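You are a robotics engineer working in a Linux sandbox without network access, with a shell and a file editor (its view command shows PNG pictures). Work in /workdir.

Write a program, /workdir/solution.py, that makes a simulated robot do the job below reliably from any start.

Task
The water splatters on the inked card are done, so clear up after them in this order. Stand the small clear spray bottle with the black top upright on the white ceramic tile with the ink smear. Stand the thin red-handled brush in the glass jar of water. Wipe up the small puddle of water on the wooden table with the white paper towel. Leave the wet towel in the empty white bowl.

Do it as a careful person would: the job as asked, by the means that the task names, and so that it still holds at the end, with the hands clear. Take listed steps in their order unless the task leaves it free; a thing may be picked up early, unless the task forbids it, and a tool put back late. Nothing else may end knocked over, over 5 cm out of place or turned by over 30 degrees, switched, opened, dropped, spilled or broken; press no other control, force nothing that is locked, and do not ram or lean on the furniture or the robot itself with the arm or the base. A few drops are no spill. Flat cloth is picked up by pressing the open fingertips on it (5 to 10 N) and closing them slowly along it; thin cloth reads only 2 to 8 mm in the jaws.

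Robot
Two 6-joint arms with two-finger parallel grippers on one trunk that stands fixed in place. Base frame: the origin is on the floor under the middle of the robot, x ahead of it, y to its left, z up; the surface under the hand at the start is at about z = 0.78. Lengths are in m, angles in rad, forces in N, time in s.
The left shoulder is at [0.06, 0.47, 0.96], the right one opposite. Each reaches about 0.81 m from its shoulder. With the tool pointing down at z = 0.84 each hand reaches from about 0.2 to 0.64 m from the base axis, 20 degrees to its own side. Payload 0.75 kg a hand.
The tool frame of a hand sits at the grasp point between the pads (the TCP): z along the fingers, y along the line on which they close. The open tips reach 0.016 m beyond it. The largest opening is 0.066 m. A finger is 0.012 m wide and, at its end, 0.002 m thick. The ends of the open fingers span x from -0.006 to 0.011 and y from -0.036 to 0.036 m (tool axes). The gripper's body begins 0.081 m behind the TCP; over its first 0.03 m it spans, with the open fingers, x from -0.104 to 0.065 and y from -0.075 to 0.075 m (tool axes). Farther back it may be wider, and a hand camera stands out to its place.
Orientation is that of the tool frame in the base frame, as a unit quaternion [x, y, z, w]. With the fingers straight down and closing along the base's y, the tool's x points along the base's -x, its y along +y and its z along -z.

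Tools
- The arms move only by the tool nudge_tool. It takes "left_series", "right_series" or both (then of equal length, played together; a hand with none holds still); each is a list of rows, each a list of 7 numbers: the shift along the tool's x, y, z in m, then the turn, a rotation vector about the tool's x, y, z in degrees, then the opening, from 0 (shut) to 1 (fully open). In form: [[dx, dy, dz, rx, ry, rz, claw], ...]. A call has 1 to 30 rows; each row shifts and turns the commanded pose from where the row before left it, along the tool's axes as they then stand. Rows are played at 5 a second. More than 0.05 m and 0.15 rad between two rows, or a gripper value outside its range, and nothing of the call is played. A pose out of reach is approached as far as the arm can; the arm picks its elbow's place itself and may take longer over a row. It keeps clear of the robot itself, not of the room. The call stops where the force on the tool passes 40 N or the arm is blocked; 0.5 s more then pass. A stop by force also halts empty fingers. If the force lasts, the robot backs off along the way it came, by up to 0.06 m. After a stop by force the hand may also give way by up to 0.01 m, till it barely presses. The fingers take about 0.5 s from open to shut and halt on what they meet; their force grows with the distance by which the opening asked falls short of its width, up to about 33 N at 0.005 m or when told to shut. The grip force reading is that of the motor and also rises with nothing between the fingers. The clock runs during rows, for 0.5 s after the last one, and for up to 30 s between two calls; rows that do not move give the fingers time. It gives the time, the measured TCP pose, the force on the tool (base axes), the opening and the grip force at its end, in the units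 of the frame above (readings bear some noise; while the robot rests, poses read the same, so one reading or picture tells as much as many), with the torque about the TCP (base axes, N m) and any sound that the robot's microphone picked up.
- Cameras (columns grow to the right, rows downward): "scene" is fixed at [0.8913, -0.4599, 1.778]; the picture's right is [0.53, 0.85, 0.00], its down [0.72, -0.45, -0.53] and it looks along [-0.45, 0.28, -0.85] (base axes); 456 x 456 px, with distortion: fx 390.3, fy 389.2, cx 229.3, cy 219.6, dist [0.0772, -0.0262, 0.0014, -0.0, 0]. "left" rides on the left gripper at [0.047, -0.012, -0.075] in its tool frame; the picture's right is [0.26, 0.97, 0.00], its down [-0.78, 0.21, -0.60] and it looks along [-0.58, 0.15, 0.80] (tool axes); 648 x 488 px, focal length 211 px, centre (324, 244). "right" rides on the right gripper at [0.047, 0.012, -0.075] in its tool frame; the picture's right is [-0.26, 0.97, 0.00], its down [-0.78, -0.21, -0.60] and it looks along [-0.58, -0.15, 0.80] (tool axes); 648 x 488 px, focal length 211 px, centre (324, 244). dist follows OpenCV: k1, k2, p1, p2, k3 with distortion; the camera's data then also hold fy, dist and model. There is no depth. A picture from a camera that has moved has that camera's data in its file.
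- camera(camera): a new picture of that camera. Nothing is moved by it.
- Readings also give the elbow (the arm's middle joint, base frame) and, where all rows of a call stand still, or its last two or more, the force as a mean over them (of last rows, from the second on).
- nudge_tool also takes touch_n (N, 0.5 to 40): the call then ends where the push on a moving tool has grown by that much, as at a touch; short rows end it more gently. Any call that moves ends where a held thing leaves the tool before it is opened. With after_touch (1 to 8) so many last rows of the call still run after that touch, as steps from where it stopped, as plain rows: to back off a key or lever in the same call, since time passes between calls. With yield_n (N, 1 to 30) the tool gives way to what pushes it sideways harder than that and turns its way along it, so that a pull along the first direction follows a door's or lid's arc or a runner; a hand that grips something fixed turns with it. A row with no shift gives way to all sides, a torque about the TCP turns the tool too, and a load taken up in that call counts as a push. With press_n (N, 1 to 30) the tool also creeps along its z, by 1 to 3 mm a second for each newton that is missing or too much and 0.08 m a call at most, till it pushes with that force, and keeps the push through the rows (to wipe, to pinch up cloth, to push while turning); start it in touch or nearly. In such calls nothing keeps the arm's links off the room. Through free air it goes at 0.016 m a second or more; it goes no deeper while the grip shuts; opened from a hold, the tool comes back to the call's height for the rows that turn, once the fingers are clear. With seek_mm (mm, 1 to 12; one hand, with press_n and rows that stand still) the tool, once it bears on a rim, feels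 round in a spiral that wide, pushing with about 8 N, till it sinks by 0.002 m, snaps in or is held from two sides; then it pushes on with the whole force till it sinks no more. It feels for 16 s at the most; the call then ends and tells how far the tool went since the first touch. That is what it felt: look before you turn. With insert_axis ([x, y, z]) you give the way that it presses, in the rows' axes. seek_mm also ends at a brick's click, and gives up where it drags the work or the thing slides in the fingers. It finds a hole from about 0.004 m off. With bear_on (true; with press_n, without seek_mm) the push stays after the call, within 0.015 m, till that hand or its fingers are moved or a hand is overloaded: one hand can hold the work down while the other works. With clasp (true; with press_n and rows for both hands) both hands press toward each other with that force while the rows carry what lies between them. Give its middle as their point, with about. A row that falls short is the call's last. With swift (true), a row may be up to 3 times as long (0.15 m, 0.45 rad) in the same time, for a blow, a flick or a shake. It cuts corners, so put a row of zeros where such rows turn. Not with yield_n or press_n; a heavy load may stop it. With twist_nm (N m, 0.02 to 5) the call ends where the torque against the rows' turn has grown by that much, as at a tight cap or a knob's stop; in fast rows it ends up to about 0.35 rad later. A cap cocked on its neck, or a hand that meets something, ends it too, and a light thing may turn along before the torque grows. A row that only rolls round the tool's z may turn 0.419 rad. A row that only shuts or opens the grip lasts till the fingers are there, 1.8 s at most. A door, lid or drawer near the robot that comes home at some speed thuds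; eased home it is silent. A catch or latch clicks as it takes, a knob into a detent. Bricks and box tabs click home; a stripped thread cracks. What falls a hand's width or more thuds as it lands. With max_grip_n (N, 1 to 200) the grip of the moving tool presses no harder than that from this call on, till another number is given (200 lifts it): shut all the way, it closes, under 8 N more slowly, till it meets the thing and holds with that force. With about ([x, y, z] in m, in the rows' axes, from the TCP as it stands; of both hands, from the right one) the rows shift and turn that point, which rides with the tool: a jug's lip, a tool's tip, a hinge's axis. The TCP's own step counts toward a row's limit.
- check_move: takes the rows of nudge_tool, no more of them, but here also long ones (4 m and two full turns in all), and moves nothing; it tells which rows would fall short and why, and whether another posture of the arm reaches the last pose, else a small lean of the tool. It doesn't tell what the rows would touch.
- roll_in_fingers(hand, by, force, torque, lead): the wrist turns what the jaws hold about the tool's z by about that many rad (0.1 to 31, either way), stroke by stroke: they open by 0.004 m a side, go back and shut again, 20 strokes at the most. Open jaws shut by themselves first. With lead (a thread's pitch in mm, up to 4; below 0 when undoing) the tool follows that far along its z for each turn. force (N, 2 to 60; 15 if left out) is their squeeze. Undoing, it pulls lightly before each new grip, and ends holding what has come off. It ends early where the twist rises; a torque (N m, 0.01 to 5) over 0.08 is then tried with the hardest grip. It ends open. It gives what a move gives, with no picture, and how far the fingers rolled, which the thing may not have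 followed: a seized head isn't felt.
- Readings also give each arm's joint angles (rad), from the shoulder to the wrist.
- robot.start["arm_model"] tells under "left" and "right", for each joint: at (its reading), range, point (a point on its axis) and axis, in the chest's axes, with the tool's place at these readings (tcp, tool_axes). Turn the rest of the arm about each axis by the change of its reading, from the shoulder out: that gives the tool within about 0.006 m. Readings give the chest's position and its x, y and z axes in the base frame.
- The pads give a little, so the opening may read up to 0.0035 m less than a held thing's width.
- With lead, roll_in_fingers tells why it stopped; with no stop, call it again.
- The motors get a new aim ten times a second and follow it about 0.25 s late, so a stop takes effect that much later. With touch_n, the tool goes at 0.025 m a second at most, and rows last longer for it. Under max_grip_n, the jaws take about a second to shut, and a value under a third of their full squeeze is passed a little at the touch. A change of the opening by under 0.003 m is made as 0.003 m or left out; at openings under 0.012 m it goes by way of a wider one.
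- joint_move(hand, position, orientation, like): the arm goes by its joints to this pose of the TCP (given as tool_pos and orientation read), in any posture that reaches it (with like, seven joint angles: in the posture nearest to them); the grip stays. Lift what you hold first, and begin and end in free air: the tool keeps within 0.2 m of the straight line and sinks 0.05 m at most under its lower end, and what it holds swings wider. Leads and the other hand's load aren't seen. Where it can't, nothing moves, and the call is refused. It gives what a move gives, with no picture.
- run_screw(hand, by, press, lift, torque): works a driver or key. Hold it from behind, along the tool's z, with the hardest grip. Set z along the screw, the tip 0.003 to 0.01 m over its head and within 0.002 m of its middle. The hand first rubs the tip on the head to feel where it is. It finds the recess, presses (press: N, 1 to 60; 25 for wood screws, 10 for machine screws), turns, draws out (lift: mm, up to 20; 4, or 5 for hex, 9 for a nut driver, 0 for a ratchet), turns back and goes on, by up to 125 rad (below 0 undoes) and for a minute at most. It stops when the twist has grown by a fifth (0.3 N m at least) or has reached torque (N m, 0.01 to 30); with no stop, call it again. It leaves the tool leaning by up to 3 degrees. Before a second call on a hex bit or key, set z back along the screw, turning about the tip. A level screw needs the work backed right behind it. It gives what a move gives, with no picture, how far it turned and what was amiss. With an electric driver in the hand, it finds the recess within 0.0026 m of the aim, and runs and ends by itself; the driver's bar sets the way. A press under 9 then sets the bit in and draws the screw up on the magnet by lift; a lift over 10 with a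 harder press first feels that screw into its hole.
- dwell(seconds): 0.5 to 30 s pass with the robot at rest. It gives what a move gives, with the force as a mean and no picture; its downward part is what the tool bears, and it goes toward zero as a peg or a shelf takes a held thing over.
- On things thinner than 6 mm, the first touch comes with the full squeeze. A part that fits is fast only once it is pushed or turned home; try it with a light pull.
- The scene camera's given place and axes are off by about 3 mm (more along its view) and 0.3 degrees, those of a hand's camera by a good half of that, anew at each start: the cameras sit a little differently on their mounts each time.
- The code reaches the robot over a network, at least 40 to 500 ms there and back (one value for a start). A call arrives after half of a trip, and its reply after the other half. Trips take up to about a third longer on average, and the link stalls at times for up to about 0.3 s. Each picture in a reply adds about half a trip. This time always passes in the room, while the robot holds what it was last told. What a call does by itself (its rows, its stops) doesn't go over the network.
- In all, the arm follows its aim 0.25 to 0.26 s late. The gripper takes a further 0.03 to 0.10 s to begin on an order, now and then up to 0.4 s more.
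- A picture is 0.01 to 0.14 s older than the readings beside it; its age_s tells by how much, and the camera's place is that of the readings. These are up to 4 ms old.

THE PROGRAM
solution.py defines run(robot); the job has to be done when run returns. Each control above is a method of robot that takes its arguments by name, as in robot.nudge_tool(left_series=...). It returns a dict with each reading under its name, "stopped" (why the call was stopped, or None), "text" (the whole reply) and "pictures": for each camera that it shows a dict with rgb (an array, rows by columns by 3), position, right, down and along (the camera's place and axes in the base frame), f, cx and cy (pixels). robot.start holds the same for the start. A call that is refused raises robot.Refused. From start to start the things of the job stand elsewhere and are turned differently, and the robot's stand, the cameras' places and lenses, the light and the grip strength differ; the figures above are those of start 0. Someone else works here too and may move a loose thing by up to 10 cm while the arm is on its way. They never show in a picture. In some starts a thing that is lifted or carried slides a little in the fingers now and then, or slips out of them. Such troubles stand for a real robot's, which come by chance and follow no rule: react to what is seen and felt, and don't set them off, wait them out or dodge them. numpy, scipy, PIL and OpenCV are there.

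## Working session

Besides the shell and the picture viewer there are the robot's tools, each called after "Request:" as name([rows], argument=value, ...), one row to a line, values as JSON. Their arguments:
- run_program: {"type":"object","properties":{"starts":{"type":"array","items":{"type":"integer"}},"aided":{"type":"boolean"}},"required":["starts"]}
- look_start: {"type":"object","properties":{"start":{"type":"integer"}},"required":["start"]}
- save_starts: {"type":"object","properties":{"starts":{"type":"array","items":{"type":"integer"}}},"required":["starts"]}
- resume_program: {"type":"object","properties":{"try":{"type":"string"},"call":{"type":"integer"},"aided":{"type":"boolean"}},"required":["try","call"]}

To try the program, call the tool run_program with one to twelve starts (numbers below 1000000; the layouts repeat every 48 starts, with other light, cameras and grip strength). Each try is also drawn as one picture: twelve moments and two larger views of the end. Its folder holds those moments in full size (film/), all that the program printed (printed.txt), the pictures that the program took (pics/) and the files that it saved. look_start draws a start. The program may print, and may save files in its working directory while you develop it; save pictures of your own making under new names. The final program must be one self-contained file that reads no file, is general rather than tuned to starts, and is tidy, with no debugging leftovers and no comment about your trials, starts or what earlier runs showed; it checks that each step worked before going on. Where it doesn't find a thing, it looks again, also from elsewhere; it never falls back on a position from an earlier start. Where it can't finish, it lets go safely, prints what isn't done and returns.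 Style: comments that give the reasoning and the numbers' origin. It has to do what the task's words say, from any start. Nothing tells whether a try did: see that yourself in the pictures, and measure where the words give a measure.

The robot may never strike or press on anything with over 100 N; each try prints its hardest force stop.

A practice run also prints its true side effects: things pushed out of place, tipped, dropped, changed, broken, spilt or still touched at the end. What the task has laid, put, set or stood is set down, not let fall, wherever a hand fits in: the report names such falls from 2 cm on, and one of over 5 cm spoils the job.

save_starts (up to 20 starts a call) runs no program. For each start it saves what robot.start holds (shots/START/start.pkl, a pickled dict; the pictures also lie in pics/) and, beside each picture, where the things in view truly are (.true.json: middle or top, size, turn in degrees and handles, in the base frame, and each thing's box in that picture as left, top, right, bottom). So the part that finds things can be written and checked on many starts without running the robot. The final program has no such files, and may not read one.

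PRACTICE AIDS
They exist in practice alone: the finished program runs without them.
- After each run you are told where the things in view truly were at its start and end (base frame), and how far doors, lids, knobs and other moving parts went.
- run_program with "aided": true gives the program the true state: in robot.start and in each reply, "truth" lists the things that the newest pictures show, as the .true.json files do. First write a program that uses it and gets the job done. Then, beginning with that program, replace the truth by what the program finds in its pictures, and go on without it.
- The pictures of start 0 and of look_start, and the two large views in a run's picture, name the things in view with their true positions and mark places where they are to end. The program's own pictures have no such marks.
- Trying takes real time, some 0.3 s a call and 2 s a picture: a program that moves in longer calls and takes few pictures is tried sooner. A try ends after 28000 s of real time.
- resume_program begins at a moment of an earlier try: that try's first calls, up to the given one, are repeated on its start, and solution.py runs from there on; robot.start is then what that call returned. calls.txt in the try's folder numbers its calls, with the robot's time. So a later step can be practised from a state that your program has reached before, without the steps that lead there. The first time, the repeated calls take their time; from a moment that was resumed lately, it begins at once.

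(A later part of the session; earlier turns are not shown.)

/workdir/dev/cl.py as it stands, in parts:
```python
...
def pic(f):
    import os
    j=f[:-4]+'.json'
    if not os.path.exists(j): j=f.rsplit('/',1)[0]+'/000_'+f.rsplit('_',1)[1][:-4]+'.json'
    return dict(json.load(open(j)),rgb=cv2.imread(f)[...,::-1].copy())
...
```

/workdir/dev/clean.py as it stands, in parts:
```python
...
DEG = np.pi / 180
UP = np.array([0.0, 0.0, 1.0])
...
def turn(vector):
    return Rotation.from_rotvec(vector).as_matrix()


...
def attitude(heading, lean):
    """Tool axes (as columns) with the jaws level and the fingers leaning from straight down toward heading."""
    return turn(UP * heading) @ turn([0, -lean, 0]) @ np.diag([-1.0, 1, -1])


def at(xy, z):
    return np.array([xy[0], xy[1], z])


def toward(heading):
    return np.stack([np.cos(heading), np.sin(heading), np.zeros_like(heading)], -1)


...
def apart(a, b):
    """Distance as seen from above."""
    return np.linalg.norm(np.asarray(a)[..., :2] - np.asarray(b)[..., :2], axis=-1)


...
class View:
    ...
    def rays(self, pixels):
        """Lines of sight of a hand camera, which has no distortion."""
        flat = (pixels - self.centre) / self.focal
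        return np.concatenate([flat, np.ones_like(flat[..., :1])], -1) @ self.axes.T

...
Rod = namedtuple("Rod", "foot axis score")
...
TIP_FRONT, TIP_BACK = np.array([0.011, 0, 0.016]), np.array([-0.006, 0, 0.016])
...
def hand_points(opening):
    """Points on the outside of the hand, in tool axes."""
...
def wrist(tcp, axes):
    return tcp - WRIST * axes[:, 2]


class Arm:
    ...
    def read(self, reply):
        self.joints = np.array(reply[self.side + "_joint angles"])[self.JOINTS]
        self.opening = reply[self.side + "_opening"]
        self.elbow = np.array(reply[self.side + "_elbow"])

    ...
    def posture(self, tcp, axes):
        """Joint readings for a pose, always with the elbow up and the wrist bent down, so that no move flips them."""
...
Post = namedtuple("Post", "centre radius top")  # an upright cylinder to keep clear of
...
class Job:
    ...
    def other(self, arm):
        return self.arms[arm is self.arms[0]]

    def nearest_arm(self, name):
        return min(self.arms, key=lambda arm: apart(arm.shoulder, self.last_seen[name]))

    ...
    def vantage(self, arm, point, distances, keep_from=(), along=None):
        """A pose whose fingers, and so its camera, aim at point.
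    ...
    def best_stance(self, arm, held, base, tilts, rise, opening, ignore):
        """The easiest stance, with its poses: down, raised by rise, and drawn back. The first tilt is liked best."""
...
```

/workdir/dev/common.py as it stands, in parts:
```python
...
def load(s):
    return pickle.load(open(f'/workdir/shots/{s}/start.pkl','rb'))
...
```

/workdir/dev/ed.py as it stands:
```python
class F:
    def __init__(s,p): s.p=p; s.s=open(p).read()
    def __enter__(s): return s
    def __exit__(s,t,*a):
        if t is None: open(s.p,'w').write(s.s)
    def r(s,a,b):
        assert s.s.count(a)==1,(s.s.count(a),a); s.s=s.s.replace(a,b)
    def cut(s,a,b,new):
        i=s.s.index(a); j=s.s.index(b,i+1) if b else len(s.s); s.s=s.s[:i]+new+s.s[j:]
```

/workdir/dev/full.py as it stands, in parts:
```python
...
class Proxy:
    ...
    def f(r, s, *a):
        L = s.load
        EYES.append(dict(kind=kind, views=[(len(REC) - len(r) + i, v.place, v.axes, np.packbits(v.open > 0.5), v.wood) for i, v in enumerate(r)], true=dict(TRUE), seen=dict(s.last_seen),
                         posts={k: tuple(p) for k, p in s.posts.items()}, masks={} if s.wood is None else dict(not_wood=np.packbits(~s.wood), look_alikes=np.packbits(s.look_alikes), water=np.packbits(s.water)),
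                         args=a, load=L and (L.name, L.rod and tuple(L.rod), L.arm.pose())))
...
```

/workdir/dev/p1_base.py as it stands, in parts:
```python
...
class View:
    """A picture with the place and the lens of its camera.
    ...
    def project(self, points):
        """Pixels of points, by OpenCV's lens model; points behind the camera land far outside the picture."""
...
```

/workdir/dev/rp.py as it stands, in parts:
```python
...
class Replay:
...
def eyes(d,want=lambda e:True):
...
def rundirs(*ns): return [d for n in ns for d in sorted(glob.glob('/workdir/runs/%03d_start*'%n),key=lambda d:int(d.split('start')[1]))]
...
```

```bash
cd /workdir; ls; ls runs | tail -5; ls runs/034* | head -30; cd dev; python t6.py
```

```text
dev
pics
runs
shots
solution.py
start0
034_start480011
034_start480012
034_start480013
035_start480006
035_start480012
runs/034_start480000:
calls.txt
film
film.png
pics
printed.txt
solution.py

runs/034_start480001:
calls.txt
film
film.png
pics
printed.txt
solution.py

runs/034_start480002:
calls.txt
film
film.png
pics
printed.txt
solution.py

runs/034_start480003:
calls.txt
film
film.png
pics
printed.txt
154 [ 0.39 -0.11] 1 L10 h108  0.22 d0.30 s0.0 g0.27 -> 0.67 d0.30 s0.0 g0.27 [0.14 0.07]
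210 [ 0.46 -0.1 ] 1 L10 h103  0.03 d0.30 s0.0 g0.27 -> 0.79 d0.30 s0.0 g0.26 [0.2  0.06]
262 [ 0.41 -0.19] 3 L25 h75  0.38 d0.30 s0.0 g0.26 -> 0.97 d0.30 s0.0 g0.23 [ 0.17 -0.01]
274 [ 0.43 -0.35] 2 L10 h78  0.24 d0.30 s0.0 g0.27 -> 0.92 d0.30 s0.0 g0.24 [ 0.2  -0.15]
298 [ 0.39 -0.11] 1 L-5 h120  0.44 d0.30 s0.0 g0.27 -> 0.80 d0.30 s0.0 g0.26 [0.49 0.17]
215 [ 0.43 -0.4 ] 1 L-5 h-62  0.45 d0.40 s0.0 g0.22 -> 0.45 d0.40 s0.0 g0.22 [ 0.44 -0.  ]
223 [ 0.43 -0.39] 1 L-5 h84  0.55 d0.30 s0.1 g0.27 -> 0.86 d0.35 s0.0 g0.31 [ 0.17 -0.16]
225 [ 0.46 -0.32] 2 L10 h81  0.24 d0.30 s0.0 g0.27 -> 0.93 d0.30 s0.0 g0.24 [ 0.23 -0.13]
232 [ 0.44 -0.19] 2 L10 h96  0.01 d0.30 s0.0 g0.27 -> 0.82 d0.30 s0.0 g0.26 [ 0.2  -0.02]
233 [ 0.49 -0.27] 2 L10 h85  0.23 d0.30 s0.0 g0.27 -> 0.92 d0.30 s0.0 g0.24 [ 0.24 -0.1 ]
236 [ 0.41 -0.32] 2 L10 h83  0.16 d0.30 s0.0 g0.27 -> 0.89 d0.30 s0.0 g0.25 [ 0.19 -0.13]
246 [ 0.43 -0.03] 1 L-5 h110  0.13 d0.30 s0.0 g0.27 -> 0.73 d0.30 s0.0 g0.27 [0.17 0.11]
163 [ 0.47 -0.1 ] 2 L10 h90  0.24 d0.30 s0.0 g0.27 -> 0.92 d0.30 s0.0 g0.24 [0.21 0.05]
165 [ 0.37 -0.05] 2 L10 h114  0.31 d0.30 s0.0 g0.27 -> 0.89 d0.30 s0.0 g0.25 [0.07 0.  ]
166 [ 0.41 -0.19] 1 L25 h75  0.38 d0.30 s0.0 g0.26 -> 0.97 d0.30 s0.0 g0.23 [ 0.17 -0.01]
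168 [ 0.42 -0.32] 1 L10 h83  0.16 d0.30 s0.0 g0.27 -> 0.89 d0.30 s0.0 g0.25 [ 0.19 -0.12]
169 [ 0.47 -0.27] 2 L10 h86  0.19 d0.30 s0.0 g0.27 -> 0.91 d0.30 s0.0 g0.25 [ 0.23 -0.09]
170 [ 0.43 -0.35] 2 L10 h79  0.23 d0.30 s0.0 g0.27 -> 0.92 d0.30 s0.0 g0.24 [ 0.2  -0.15]
173 [ 0.43 -0.13] 2 L10 h102  0.07 d0.30 s0.0 g0.27 -> 0.77 d0.30 s0.0 g0.26 [0.18 0.03]
175 [ 0.43 -0.39] 1 L-5 h85  0.55 d0.30 s0.2 g0.27 -> 0.86 d0.35 s0.0 g0.31 [ 0.17 -0.15]
202 [ 0.39 -0.11] 1 L-5 h119  0.42 d0.30 s0.0 g0.27 -> 0.79 d0.30 s0.0 g0.26 [0.5  0.17]
147 [ 0.43 -0.39] 1 L-5 h85  0.55 d0.30 s0.2 g0.27 -> 0.86 d0.35 s0.0 g0.31 [ 0.17 -0.15]
159 [ 0.45 -0.29] 1 L-5 h-47  0.60 d0.35 s0.0 g0.19 -> 0.60 d0.35 s0.0 g0.19 [0.44 0.06]
160 [ 0.46 -0.22] 2 L10 h92  0.09 d0.30 s0.0 g0.27 -> 0.86 d0.30 s0.0 g0.25 [ 0.21 -0.05]
162 [ 0.47 -0.11] 1 L10 h102  0.00 d0.30 s0.0 g0.27 -> 0.81 d0.30 s0.0 g0.26 [0.2  0.04]
178 [ 0.43 -0.34] 2 L10 h80  0.21 d0.30 s0.0 g0.27 -> 0.91 d0.30 s0.0 g0.24 [ 0.2  -0.14]
[[0.002 0.25  0.    0.157 0.454 0.25  0.    0.157]
 [0.035 0.25  0.    0.16  0.643 0.25  0.    0.16 ]
 [0.142 0.25  0.    0.164 0.672 0.25  0.    0.164]
 [0.521 0.25  0.    0.179 0.761 0.25  0.    0.179]
 [0.789 0.3   0.    0.205 0.856 0.3   0.    0.205]
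 [0.999 0.4   0.525 0.272 1.    0.4   0.525 0.308]]
```

View /workdir/start0/pics/000_scene.png

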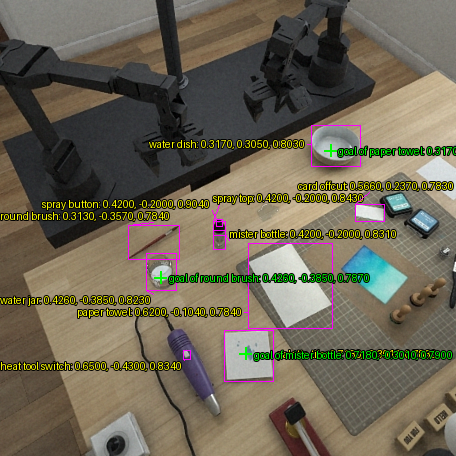

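```bash
cd /workdir/dev; cat p1_base.py | sed -n 1,262p
```

```text
"""Clear up after splattering a card: bottle onto the tile, brush into the jar, puddle wiped, towel into the bowl.

Three ideas carry the program:
- The fixed scene camera defines the working frame. The arms' readings are some degrees off, so each hand camera is
  matched against the scene picture by way of the table top, and a model of that arm's faults is fitted to the matches.
- There is no depth, but the things' sizes are known. A thing is found by laying its outline into the pictures at many
  trial poses and keeping the pose that fits best.
- Each step begins by looking whether its result is there, and acts only if it is not. Repeating a step therefore both
  checks it and makes good a thing that was moved, missed or dropped.

Units are m, rad, N and s. The robot's sizes are from its description, those of the things are measured off pictures.
"""
import contextlib
import copy
import itertools
from collections import namedtuple

import cv2
import numpy as np
from scipy import ndimage
from scipy.spatial.transform import Rotation

DEG = np.pi / 180
UP = np.array([0.0, 0.0, 1.0])
TABLE, TABLE_EDGE = 0.78, 0.21  # z of its top, x of its near edge
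FULL_OPENING = 0.066
WRIST = 0.2  # from the wrist's joints to the TCP

BOTTLE_RADIUS = 0.0165
JAR_RADIUS, JAR_HEIGHT, JAR_FLOOR, WATER_HEIGHT = 0.034, 0.086, 0.007, 0.043
BOWL_RADIUS, BOWL_HEIGHT = 0.077, 0.046
TILE_HALF, TILE_HEIGHT = 0.055, 0.007

# The table top as a map, with cells of about one pixel of the scene camera. Its rows run along the wood's grain.
CELL = 0.0025
GRID = np.dstack(np.meshgrid(np.arange(0.14, 0.9, CELL), np.arange(-0.75, 0.85, CELL), [TABLE], indexing="ij"))
# From the robot's stand out to a little beyond the arms' reach.
WORK_AREA = (GRID[..., 0] > 0.18) & (GRID[..., 0] < 0.85) & (GRID[..., 0] + np.abs(GRID[..., 1]) < 1.15)


class Trouble(Exception):
    """A step did not go as planned."""


# ---------------------------------------------------------------------------------------------------------------------
# Geometry and image helpers

def turn(vector):
    return Rotation.from_rotvec(vector).as_matrix()


def turn_of(matrix):
    return Rotation.from_matrix(matrix).as_rotvec()


def attitude(heading, lean):
    """Tool axes (as columns) with the jaws level and the fingers leaning from straight down toward heading."""
    return turn(UP * heading) @ turn([0, -lean, 0]) @ np.diag([-1.0, 1, -1])


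def at(xy, z):
    return np.array([xy[0], xy[1], z])


def toward(heading):
    return np.stack([np.cos(heading), np.sin(heading), np.zeros_like(heading)], -1)


def heading_of(vector):
    return np.arctan2(vector[1], vector[0])


def apart(a, b):
    """Distance as seen from above."""
    return np.linalg.norm(np.asarray(a)[..., :2] - np.asarray(b)[..., :2], axis=-1)


def unit(vectors):
    return vectors / np.maximum(np.linalg.norm(vectors, axis=-1, keepdims=True), 1e-9)


def box(xs, ys, zs):
    return list(itertools.product(xs, ys, zs))


def ramp(values, zero, one):
    """A soft threshold that goes from 0 to 1 between the two given values."""
    return np.clip((values - zero) / (one - zero), 0, 1)


def blur(image, sigma):
    return cv2.GaussianBlur(np.asarray(image, np.float32), (0, 0), sigma)


def disc(size):
    return cv2.getStructuringElement(cv2.MORPH_ELLIPSE, (size, size))


def grow(mask, size):
    return cv2.dilate(mask.astype(np.uint8), disc(size)) > 0


def shrink(mask, size):
    return cv2.erode(mask.astype(np.uint8), disc(size)) > 0


# ---------------------------------------------------------------------------------------------------------------------
# Pictures

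def log_colour(rgb):
    """Brightness, red over blue and red over green as logarithms, so that exposure and colour cast are mere offsets."""
    r, g, b = np.moveaxis(np.log(rgb.astype(np.float32) + 12), -1, 0)  # the 12 keeps grain in the dark from counting
    return np.dstack([(r + g + b) / 3, r - b, r - g])


class View:
    """A picture with the place and the lens of its camera.

    open: 1 where no known body blocks the sight.
    free: 1 where, besides, nothing large and dark lies (the robot is black).
    shades: maps of how each pixel differs from the bare wood, which makes them independent of light and camera.
    """

    def __init__(self, picture, wood=None):
        self.rgb = picture["rgb"]
        self.place = np.array(picture["position"], float)
        self.axes = Rotation.from_matrix(np.transpose([picture[k] for k in ("right", "down", "along")])).as_matrix()
        self.focal = np.array([picture["f"], picture.get("fy", picture["f"])])
        self.centre = np.array([picture["cx"], picture["cy"]], float)
        self.dist = np.array(picture.get("dist", np.zeros(5)), float)
        value = blur(self.rgb.max(2), 1)
        self.dark = value < 0.4 * np.percentile(value, 85)
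        self.open = np.ones(value.shape, np.float32)
        self.free = (~grow(shrink(self.dark, 7), 13)).astype(np.float32)

        colour = log_colour(blur(self.rgb, 0.7))
        if wood is None:
            strip = GRID[32:136:4, 120:500:4]  # x 0.22 to 0.48, y -0.45 to 0.5: mostly bare table
            wood = np.median(self.sample(colour, strip)[self.sample(self.free, strip) > 0.99], 0)
        self.wood = wood
        light, warm, pink = np.moveaxis(colour - wood, -1, 0)
        # Neutral grey lies at warm -0.33 and pink -0.12 from this wood. So pale is 0 for wood and 1 for grey or white,
        # and off_grey is the distance from the line between them, toward red and purple.
        pale = -(warm + pink) / 0.45
        off_grey = pink - 0.36 * warm
        # The exposure follows what is in view, so brightness is referred to the wood of this very picture.
        like_wood = (np.abs(pale) < 0.2) & ~self.dark
        light = light - (np.percentile(light[like_wood], 60) if like_wood.any() else 0)
        slope = np.sqrt(np.hypot(*np.gradient(light)) ** 2 + 0.15 * np.hypot(*np.gradient(pale)) ** 2)
        # Each ramp spans the gap between the colour that is meant and its nearest neighbour on this table.
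        self.shades = {
            "light": light,
            "pale": pale,
            "edge": blur(slope / (blur(slope, 3) + 0.015), 0.8) / 2,  # levelled, so that faint edges count too
            "wet": pale - 1.3 * light,  # water makes the wood greyer and darker; glare makes it greyer and brighter
            "white": ramp(pale, 0.55, 0.8) * ramp(pale, 1.55, 1.35) * ramp(light, -0.15, 0.05),
            "grey": ramp(pale, 0.55, 0.8) * ramp(light, -0.9, -0.7),  # white things, also wet or in shadow
            "blue": ramp(pale, 1.35, 1.7) * ramp(light, -0.6, -0.4),
            "black": ramp(light, -0.45, -1.0) * ramp(np.abs(off_grey), 0.25, 0.12),
            "dim": ramp(light, -0.15, -0.6) * ramp(off_grey, 0.25, 0.12),
            "red": ramp(off_grey, 0.04, 0.25) * ramp(warm, -0.2, 0.0),
            "purple": ramp(off_grey, 0.15, 0.25) * ramp(warm, -0.3, -0.45),
        }

    def project(self, points):
        """Pixels of points, by OpenCV's lens model; points behind the camera land far outside the picture."""
        local = (points - self.place) @ self.axes
        depth = np.maximum(local[..., 2], 1e-3)
        x, y = local[..., 0] / depth, local[..., 1] / depth
        k1, k2, p1, p2, k3 = self.dist
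        r2 = np.minimum(x * x + y * y, 1.2)  # far beyond the corners the polynomial would fold back into the picture
        gain = 1 + r2 * (k1 + r2 * (k2 + r2 * k3))
        pixels = np.stack([x * gain + 2 * p1 * x * y + p2 * (r2 + 2 * x * x),
                           y * gain + p1 * (r2 + 2 * y * y) + 2 * p2 * x * y], -1) * self.focal + self.centre
        return np.where(local[..., 2:] > 1e-3, np.clip(pixels, -1e4, 1e4), -1e4).astype(np.float32)

    def rays(self, pixels):
        """Lines of sight of a hand camera, which has no distortion."""
        flat = (pixels - self.centre) / self.focal
        return np.concatenate([flat, np.ones_like(flat[..., :1])], -1) @ self.axes.T

    def sample(self, image, points):
        """What an image of this view shows at points; 0 outside the picture."""
        return cv2.remap(np.asarray(image, np.float32), self.project(points), None, cv2.INTER_LINEAR)

    def without(self, bodies):
        """This view with convex bodies, given by their corners, masked out."""
        view = copy.copy(self)
        view.open = self.open.copy()
        for corners in bodies:
            ahead = corners[(corners - self.place) @ self.axes[:, 2] > 0.002]
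            if len(ahead):
                cv2.fillConvexPoly(view.open, cv2.convexHull(self.project(ahead).astype(np.int32)), 0)
        view.free = self.free * view.open
        return view

    def revealing(self, shade):
        """This view with its mask lifted round wherever a shade shows: no body can be blocking the sight there."""
        view = copy.copy(self)
        view.open = np.maximum(self.open, grow(self.shades[shade] > 0.5, 15))
        return view

    def moved(self, change):
        """This view with its camera shifted by change[:3] and turned by change[3:]."""
        view = copy.copy(self)
        view.place, view.axes = self.place + change[:3], turn(change[3:]) @ self.axes
        return view


def align(view, scene, doubt):
    """Find where a hand camera really is, by making its picture of the table top agree with the scene camera's.

    doubt is the covariance of the camera's supposed pose. Returns the change of pose, its covariance and the
    correlation of the two pictures in the end.
    """
    scale = 3  # brings the hand's picture down to about the scene camera's sharpness on the table
    height, width = np.array(view.rgb.shape[:2]) // scale

    def reduced(image):
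        whole = np.asarray(image, np.float32)[:height * scale, :width * scale]
        return cv2.resize(whole, (width, height), interpolation=cv2.INTER_AREA)

    def detail(image, mask, sigma):
        """A band-pass, as shading and glare differ between the cameras; the fainter colour channels are boosted."""
        fine, coarse = (blur(image * mask[..., None], s) / (blur(mask, s)[..., None] + 1e-4)
                        for s in (sigma, 4 * sigma))
        return (fine - coarse) * [1, 1.5, 2]

    seen, known = log_colour(reduced(view.rgb)), log_colour(scene.rgb)
    free = reduced(view.free) > 0.99
    scene_free = ~grow(shrink(scene.dark, 3), 7)
    pixels = np.dstack(np.meshgrid(np.arange(width), np.arange(height))) * scale + (scale - 1) / 2
    change, prior = np.zeros(6), np.linalg.inv(doubt)
    # Gauss-Newton from coarse to fine. A reduced pixel is 0.8 degrees, so a blur of 5 catches an error of 6 degrees.
    levels = [5] * 6 + [3] * 6 if np.trace(doubt[3:, 3:]) > (2 * DEG) ** 2 else [2.5] * 3
    for sigma in levels + [1.5] * 5 + [1] * 7:
        trial = view.moved(change)
        rays = trial.rays(pixels)
        points = trial.place + rays * ((TABLE - trial.place[2]) / np.minimum(rays[..., 2:], -1e-3))
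        on_table = (unit(rays)[..., 2] < -0.15) & (points[..., 0] > 0.2) & (points[..., 0] < 0.98)
        mask = free & on_table & (scene.sample(scene_free, points) > 0.99)
        inner = shrink(mask, 3)
        if inner.sum() < 1500:  # 4 % of the picture: too little to go by
            return change, doubt, 0.0
        a, b = detail(seen, mask, sigma), detail(scene.sample(known, points), mask, sigma)
        down, right = (g[inner][..., None] for g in np.gradient((a + b) / 2, axis=(0, 1)))
        offsets = points[inner] - trial.place
        local = offsets @ trial.axes
        du, dv = (view.focal[i] / scale * (trial.axes[:, i] - trial.axes[:, 2] * local[:, [i]] / local[:, 2:])
                  / local[:, 2:] for i in (0, 1))
        slope = right * du[:, None] + down * dv[:, None]
        jacobian = np.concatenate([slope, np.cross(offsets[:, None], slope)], 2)
        # Tall things never agree, so each region counts by how well it fits. The blur makes 4 pi sigma^2 pixels one.
        misfit = blur(((a - b) ** 2).sum(2) * mask, 2 * sigma)[inner] / blur(mask, 2 * sigma)[inner]
        weighted = (jacobian / ((misfit + 0.02 ** 2) * 12 * sigma ** 2)[:, None, None]).reshape(-1, 6)
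        information = weighted.T @ jacobian.reshape(-1, 6) + prior
        # Noise in the gradients makes the steps fall short, hence the factor.
        change = change + 1.3 * np.linalg.solve(information, weighted.T @ (a - b)[inner].ravel() - prior @ change)
    a, b = np.tanh(a[inner] / 0.15).ravel(), np.tanh(b[inner] / 0.15).ravel()  # a few hard edges must not decide
    return change, np.linalg.inv(information), a @ b / np.sqrt((a @ a) * (b @ b))
```

```bash
cd /workdir/dev; cat rp.py cl.py; ls ../shots | head -60 | tr '\n' ' '
```

```text
# offline replay of a recorded run
import pickle,glob,cv2,sys,numpy as np,io,contextlib
from common import sheet
import full; from full import *
def rundir(n,s=None): return sorted(glob.glob('/workdir/runs/%03d_start%s'%(n,'*' if s is None else s)))[0]
def rec(d): return pickle.load(open(d+'/rec.pkl','rb'))
def files(d,R): return dict(zip([i for i,r in enumerate(R) if r[0]=='camera'],sorted(glob.glob(d+'/pics/*.png'))[3:]))
def reply(d,R,i):
    rep=dict(R[i][2]); rep['pictures']={c:dict(p,rgb=cv2.imread(files(d,R)[i] if i else d+'/pics/000_%s.png'%c)[...,::-1].copy()) for c,p in rep['pictures'].items()}; return rep
class Replay:
    replay=True
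    class Refused(Exception): pass
    def __init__(s,d,upto=1e9): s.d=d; s.R=rec(d); s.i=0; s.start=reply(d,s.R,0); s.upto=upto
    def __getattr__(s,name):
        def call(**kw):
            s.i+=1
            if s.i>=len(s.R) or s.i>s.upto or s.R[s.i][0]!=name or kw.get('camera')!=s.R[s.i][1].get('camera'): raise EOFError('diverged at %d'%s.i)
            return reply(s.d,s.R,s.i)
        return call
def replay(d,hook=None,upto=1e9,quiet=True):
    full.REC.clear(); full.HOOK[:]=[hook] if hook else []
    try:
        with contextlib.redirect_stdout(io.StringIO()) if quiet else contextlib.nullcontext(): full.run(Replay(d,upto))
    except EOFError as e: print(e)
def eyes(d,want=lambda e:True):
    R=rec(d); F=files(d,R); p=d+'/eyes.pkl'
    import os
    if not os.path.exists(p): p='/workdir/dev/eyes/'+os.path.basename(d)+'.pkl'
    for e in pickle.load(open(p,'rb')):
        if not want(e): continue
        vs=[]
        for i,pl,ax,op,wood in e['views']:
            pic=dict(list(R[i][2]['pictures'].values())[0],rgb=cv2.imread(F[i])[...,::-1].copy()); v=View(pic,wood); v.place,v.axes=pl,ax
            v.open=np.unpackbits(op)[:v.open.size].reshape(v.open.shape).astype(np.float32); v.free=v.free*v.open; vs.append(v)
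        yield dict(e,views=vs,idx=e['views'][-1][0],masks={k:np.unpackbits(m)[:GRID[...,0].size].reshape(GRID.shape[:2])>0 for k,m in e['masks'].items()})
def rundirs(*ns): return [d for n in ns for d in sorted(glob.glob('/workdir/runs/%03d_start*'%n),key=lambda d:int(d.split('start')[1]))]
def crop(v,c,half=0.09,size=220,rods=(),model=None):
    p=v.project(np.array([c]))[0]; h=half*v.focal[0]/max(np.dot(c-v.place,v.axes[:,2]),0.02); k=size/2/h
    M=np.array([[k,0,size/2-k*p[0]],[0,k,size/2-k*p[1]]]); im=cv2.warpAffine((v.rgb*(0.6+0.4*v.open[...,None])+[0,0,40]*(1-v.open[...,None])).astype(np.uint8),M,(size,size),flags=cv2.INTER_CUBIC)
    for rod,col in zip(rods,[(0,255,0),(255,0,0)]):
        for b in model:
            if b.weight<0: continue
            for hh,r in zip(b.heights,b.radii):
                cc=rod.foot+rod.axis*hh; sd=unit(np.cross(rod.axis,cc-v.place))
                for q in v.project(np.array([cc+sd*r,cc-sd*r])): cv2.circle(im,tuple(int(x) for x in M@[q[0],q[1],1]),1,col,-1)
    return im
# views of runs made with the clean build (no record): poses from the json, corrected by aligning to the scene picture
import glob,json,cv2,numpy as np
import clean as S; from clean import *
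np.set_printoptions(precision=3,suppress=True,linewidth=200)
def rdir(n,s): return glob.glob('/workdir/runs/%03d_start%d'%(n,s))[0]
def pic(f):
    import os
    j=f[:-4]+'.json'
    if not os.path.exists(j): j=f.rsplit('/',1)[0]+'/000_'+f.rsplit('_',1)[1][:-4]+'.json'
    return dict(json.load(open(j)),rgb=cv2.imread(f)[...,::-1].copy())
MOUNT={'left':(np.array([0.047,-0.012,-0.075]),np.transpose([[0.26,0.97,0],[-0.78,0.21,-0.6],[-0.58,0.15,0.8]])),'right':(np.array([0.047,0.012,-0.075]),np.transpose([[-0.26,0.97,0],[-0.78,-0.21,-0.6],[-0.58,-0.15,0.8]]))}
def get(d,k,cam='*',opening=0.066):
    f=glob.glob(d+'/pics/%03d_%s.png'%(k,cam))[0]; cam=f.rsplit('_',1)[1][:-4]
    v=View(pic(f),View(pic(d+'/pics/000_%s.png'%cam)).wood); v.name=f.rsplit('/',1)[1][:-4]
    if cam=='scene': return v
    pl,ax=v.place,v.axes; v.place,v.axes=MOUNT[cam]; v=v.without(fingers(opening)); v.place,v.axes=pl,ax
    sc=min(glob.glob(d+'/pics/*scene.png'),key=lambda g:abs(int(g.rsplit('/',1)[1][:3])-k)) if k>24 else d+'/pics/000_scene.png'
    sc=View(pic(sc))
    for sh,sp in [(0.02,6),(0.008,2)]:
        c,_,v.match=align(v,sc,np.diag([sh]*3+[sp*DEG]*3)**2); v=v.moved(c)
    return v
0 1 10 11 12 13 14 15 16 17 18 19 2 20 21 22 23 24 25 26 27 28 29 3 30 31 32 33 34 35 36 37 38 39 4 40 41 42 43 44 45 46 47 48 49 5 50 51 52 53 54 55 56 57 58 59 6 7 8 9 
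```

```bash
cd /workdir/dev; cat > t9.py <<'E'
from cl import *
ims=[]
for s in (0,5,17,30):
    v=View(pic('/workdir/shots/%d/pics/000_scene.png'%s))
    im=cv2.resize(v.rgb,None,fx=3,fy=3,interpolation=cv2.INTER_CUBIC); im=(255*(im/255.)**0.5).astype(np.uint8)
    for x in (-0.05,0,0.05):
        for z in (0.835,0.9,1.0,1.1,1.2):
            p=v.project(np.array([[x,0,z]]))[0]*3+1; cv2.circle(im,tuple(p.astype(int)),3,(255,0,0) if x==0 else (0,255,0),-1)
    ims.append(im[:400,300:800])
cv2.imwrite('a.png',np.vstack([np.hstack(ims[:2]),np.hstack(ims[2:])])[...,::-1])
E
python t9.py
```

```text
(no output)
```

View /workdir/dev/a.png

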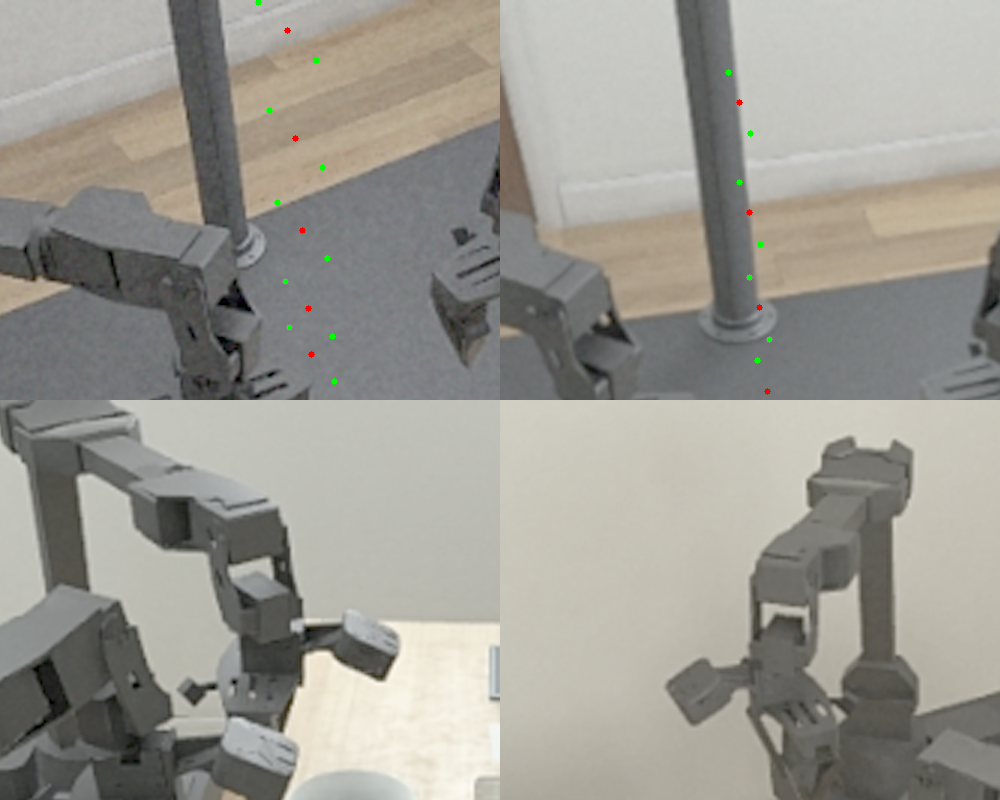

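```bash
cd /workdir/dev; cat > t9.py <<'E'
from cl import *
for s,px in ((0,(177,81.4)),(5,(178.7,106.3))):
    v=View(pic('/workdir/shots/%d/pics/000_scene.png'%s))
    r=v.rays(np.array([px],float))[0]
    print(v.place, v.place+r*(0.835-v.place[2])/r[2], 'width', 15/v.focal[0]*(0.835-v.place[2])/r[2])
E
python t9.py
cat > t6b.py <<'E'
from rp import *
import clean as S
res=[]
def segd(P,a,b):
    t=np.clip((P-a)@(b-a)/((b-a)@(b-a)),0,1); return np.linalg.norm(P-(a+t[:,None]*(b-a)),axis=1).min()
def elbow(arm,j):
    axes, shift = np.eye(3), np.zeros(3); pins=[]
    for hinge, pin, rotation in zip(arm.hinges, arm.pins, turn(arm.hinges * (j - arm.zero)[:, None])):
        pins.append(axes @ pin + shift); axes, shift = axes @ rotation, shift + axes @ (pin - rotation @ pin)
    return pins[2]
for d in rundirs(27,26,25,24):
    E=pickle.load(open(d+'/eyes.pkl','rb')); E=[e for e in E if e['kind']=='eyes' and e['load'][0]=='brush']
    if not E: continue
    e=E[0]; job=S.Job(Replay(d)); job.last_seen=e['seen']; job.posts={k:S.Post(*p) for k,p in e['posts'].items()}
    jar=e['seen']['jar']; arm=job.nearest_arm('jar'); w=job.other(arm)
    for lean in (25,10,-5):
        A=attitude(0,-lean*DEG); held=Rod(A.T@(-(0.118*toward(0.)-0.004*UP-A@TIP_BACK)),A.T@toward(0.),1)
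        o=job.best_stance(arm,held,at(jar,0.79),np.array([15,8,22,0])*DEG,0.115,0.025,'jar'); tcp,axes=o.poses[1]; r=[]
        for along in (None,axes[:,1]):
            p,a=job.vantage(w,jar,[0.25,0.3,0.35,0.4,0.45],[tcp,wrist(tcp,axes)],along)
            H2=p+hand_points(0.066)@a.T; e2=elbow(w,w.posture(p,a)); H2=np.vstack([H2,np.linspace(e2,wrist(p,a),10)])
            g=[]
            for t,ax in o.poses:
                el=elbow(arm,arm.posture(t,ax)); g.append(min(segd(H2,el,wrist(t,ax)),segd(H2,el,arm.shoulder), np.linalg.norm((t+hand_points(0.02)@ax.T)[:,None]-H2,axis=-1).min()+0.03))
            r+=[min(g)-0.03,apart(H2,[-0.13,0]).min()-0.025]
        res.append(r)
        if min(r[2:])<0.12: print(d[-3:],lean,np.round(r,2),p.round(2))
res=np.array(res); print(np.percentile(res,[0,5,10,25,50,100],axis=0))
E
python t6b.py
```

```text
[ 0.891 -0.46   1.778] [-0.217  0.013  0.835] width 0.05497911176156571
[ 1.027 -0.14   1.744] [-0.215  0.002  0.835] width 0.05231063117325386
262 25 [0.26 0.45 0.23 0.12] [ 0.17 -0.01  1.02]
262 10 [0.27 0.45 0.26 0.12] [ 0.17 -0.01  1.02]
262 -5 [0.27 0.45 0.27 0.12] [ 0.17 -0.01  1.02]
223 -5 [0.27 0.31 0.26 0.09] [ 0.17 -0.16  1.02]
236 10 [0.27 0.45 0.25 0.11] [ 0.19 -0.13  1.02]
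236 -5 [0.27 0.45 0.27 0.11] [ 0.19 -0.13  1.02]
165 10 [ 0.26  0.45  0.25 -0.01] [0.07 0.   1.02]
166 25 [0.26 0.44 0.23 0.12] [ 0.17 -0.01  1.02]
168 10 [0.26 0.45 0.25 0.11] [ 0.19 -0.12  1.02]
175 -5 [0.27 0.31 0.26 0.09] [ 0.17 -0.15  1.02]
147 -5 [0.27 0.31 0.26 0.09] [ 0.17 -0.15  1.02]
[[ 0.151  0.153  0.151 -0.009]
 [ 0.158  0.177  0.158  0.118]
 [ 0.162  0.306  0.162  0.124]
 [ 0.175  0.429  0.175  0.157]
 [ 0.185  0.452  0.185  0.43 ]
 [ 0.271  0.495  0.266  0.546]]
```

```bash
cd /workdir/dev; python - <<'E'
from ed import F
with F('p4_job.py') as f:
    f.r('''        bases = [Post(arm.shoulder, 0.08, 1.0) for arm in self.arms]
        for post in [post for name, post in self.posts.items() if name != ignore] + self.clutter + bases:
''','''        own = [Post(arm.shoulder, 0.08, 1.0) for arm in self.arms] + [Post([-0.215, 0], 0.03, 2.0)]  # bases and mast
        for post in [post for name, post in self.posts.items() if name != ignore] + self.clutter + own:
''')
E
cat b.sh; sh b.sh clean; awk 'length>120' ../solution.py; grep -n "print\|open(\|pickle\|imwrite" ../solution.py; python -c "
import ast;ast.parse(open('/workdir/solution.py').read())"; cp ../solution.py clean.py; python t6b.py | tail -6; wc ../solution.py
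```

```text
cd /workdir/dev; cat p1_base.py p2_find.py p3_arm.py p4_job.py > clean.py; cat clean.py dbg.py > full.py
if [ "$1" = clean ]; then cp clean.py ../solution.py; else cp full.py ../solution.py; fi
python -c "import full"
1560:                print("Trouble:", trouble)
1583:        print("Not done:", words)
[[ 0.151  0.153  0.151 -0.009]
 [ 0.158  0.177  0.158  0.118]
 [ 0.162  0.306  0.162  0.124]
 [ 0.175  0.429  0.175  0.157]
 [ 0.185  0.452  0.185  0.43 ]
 [ 0.271  0.495  0.266  0.546]]
 1583 11242 86681 ../solution.py
```

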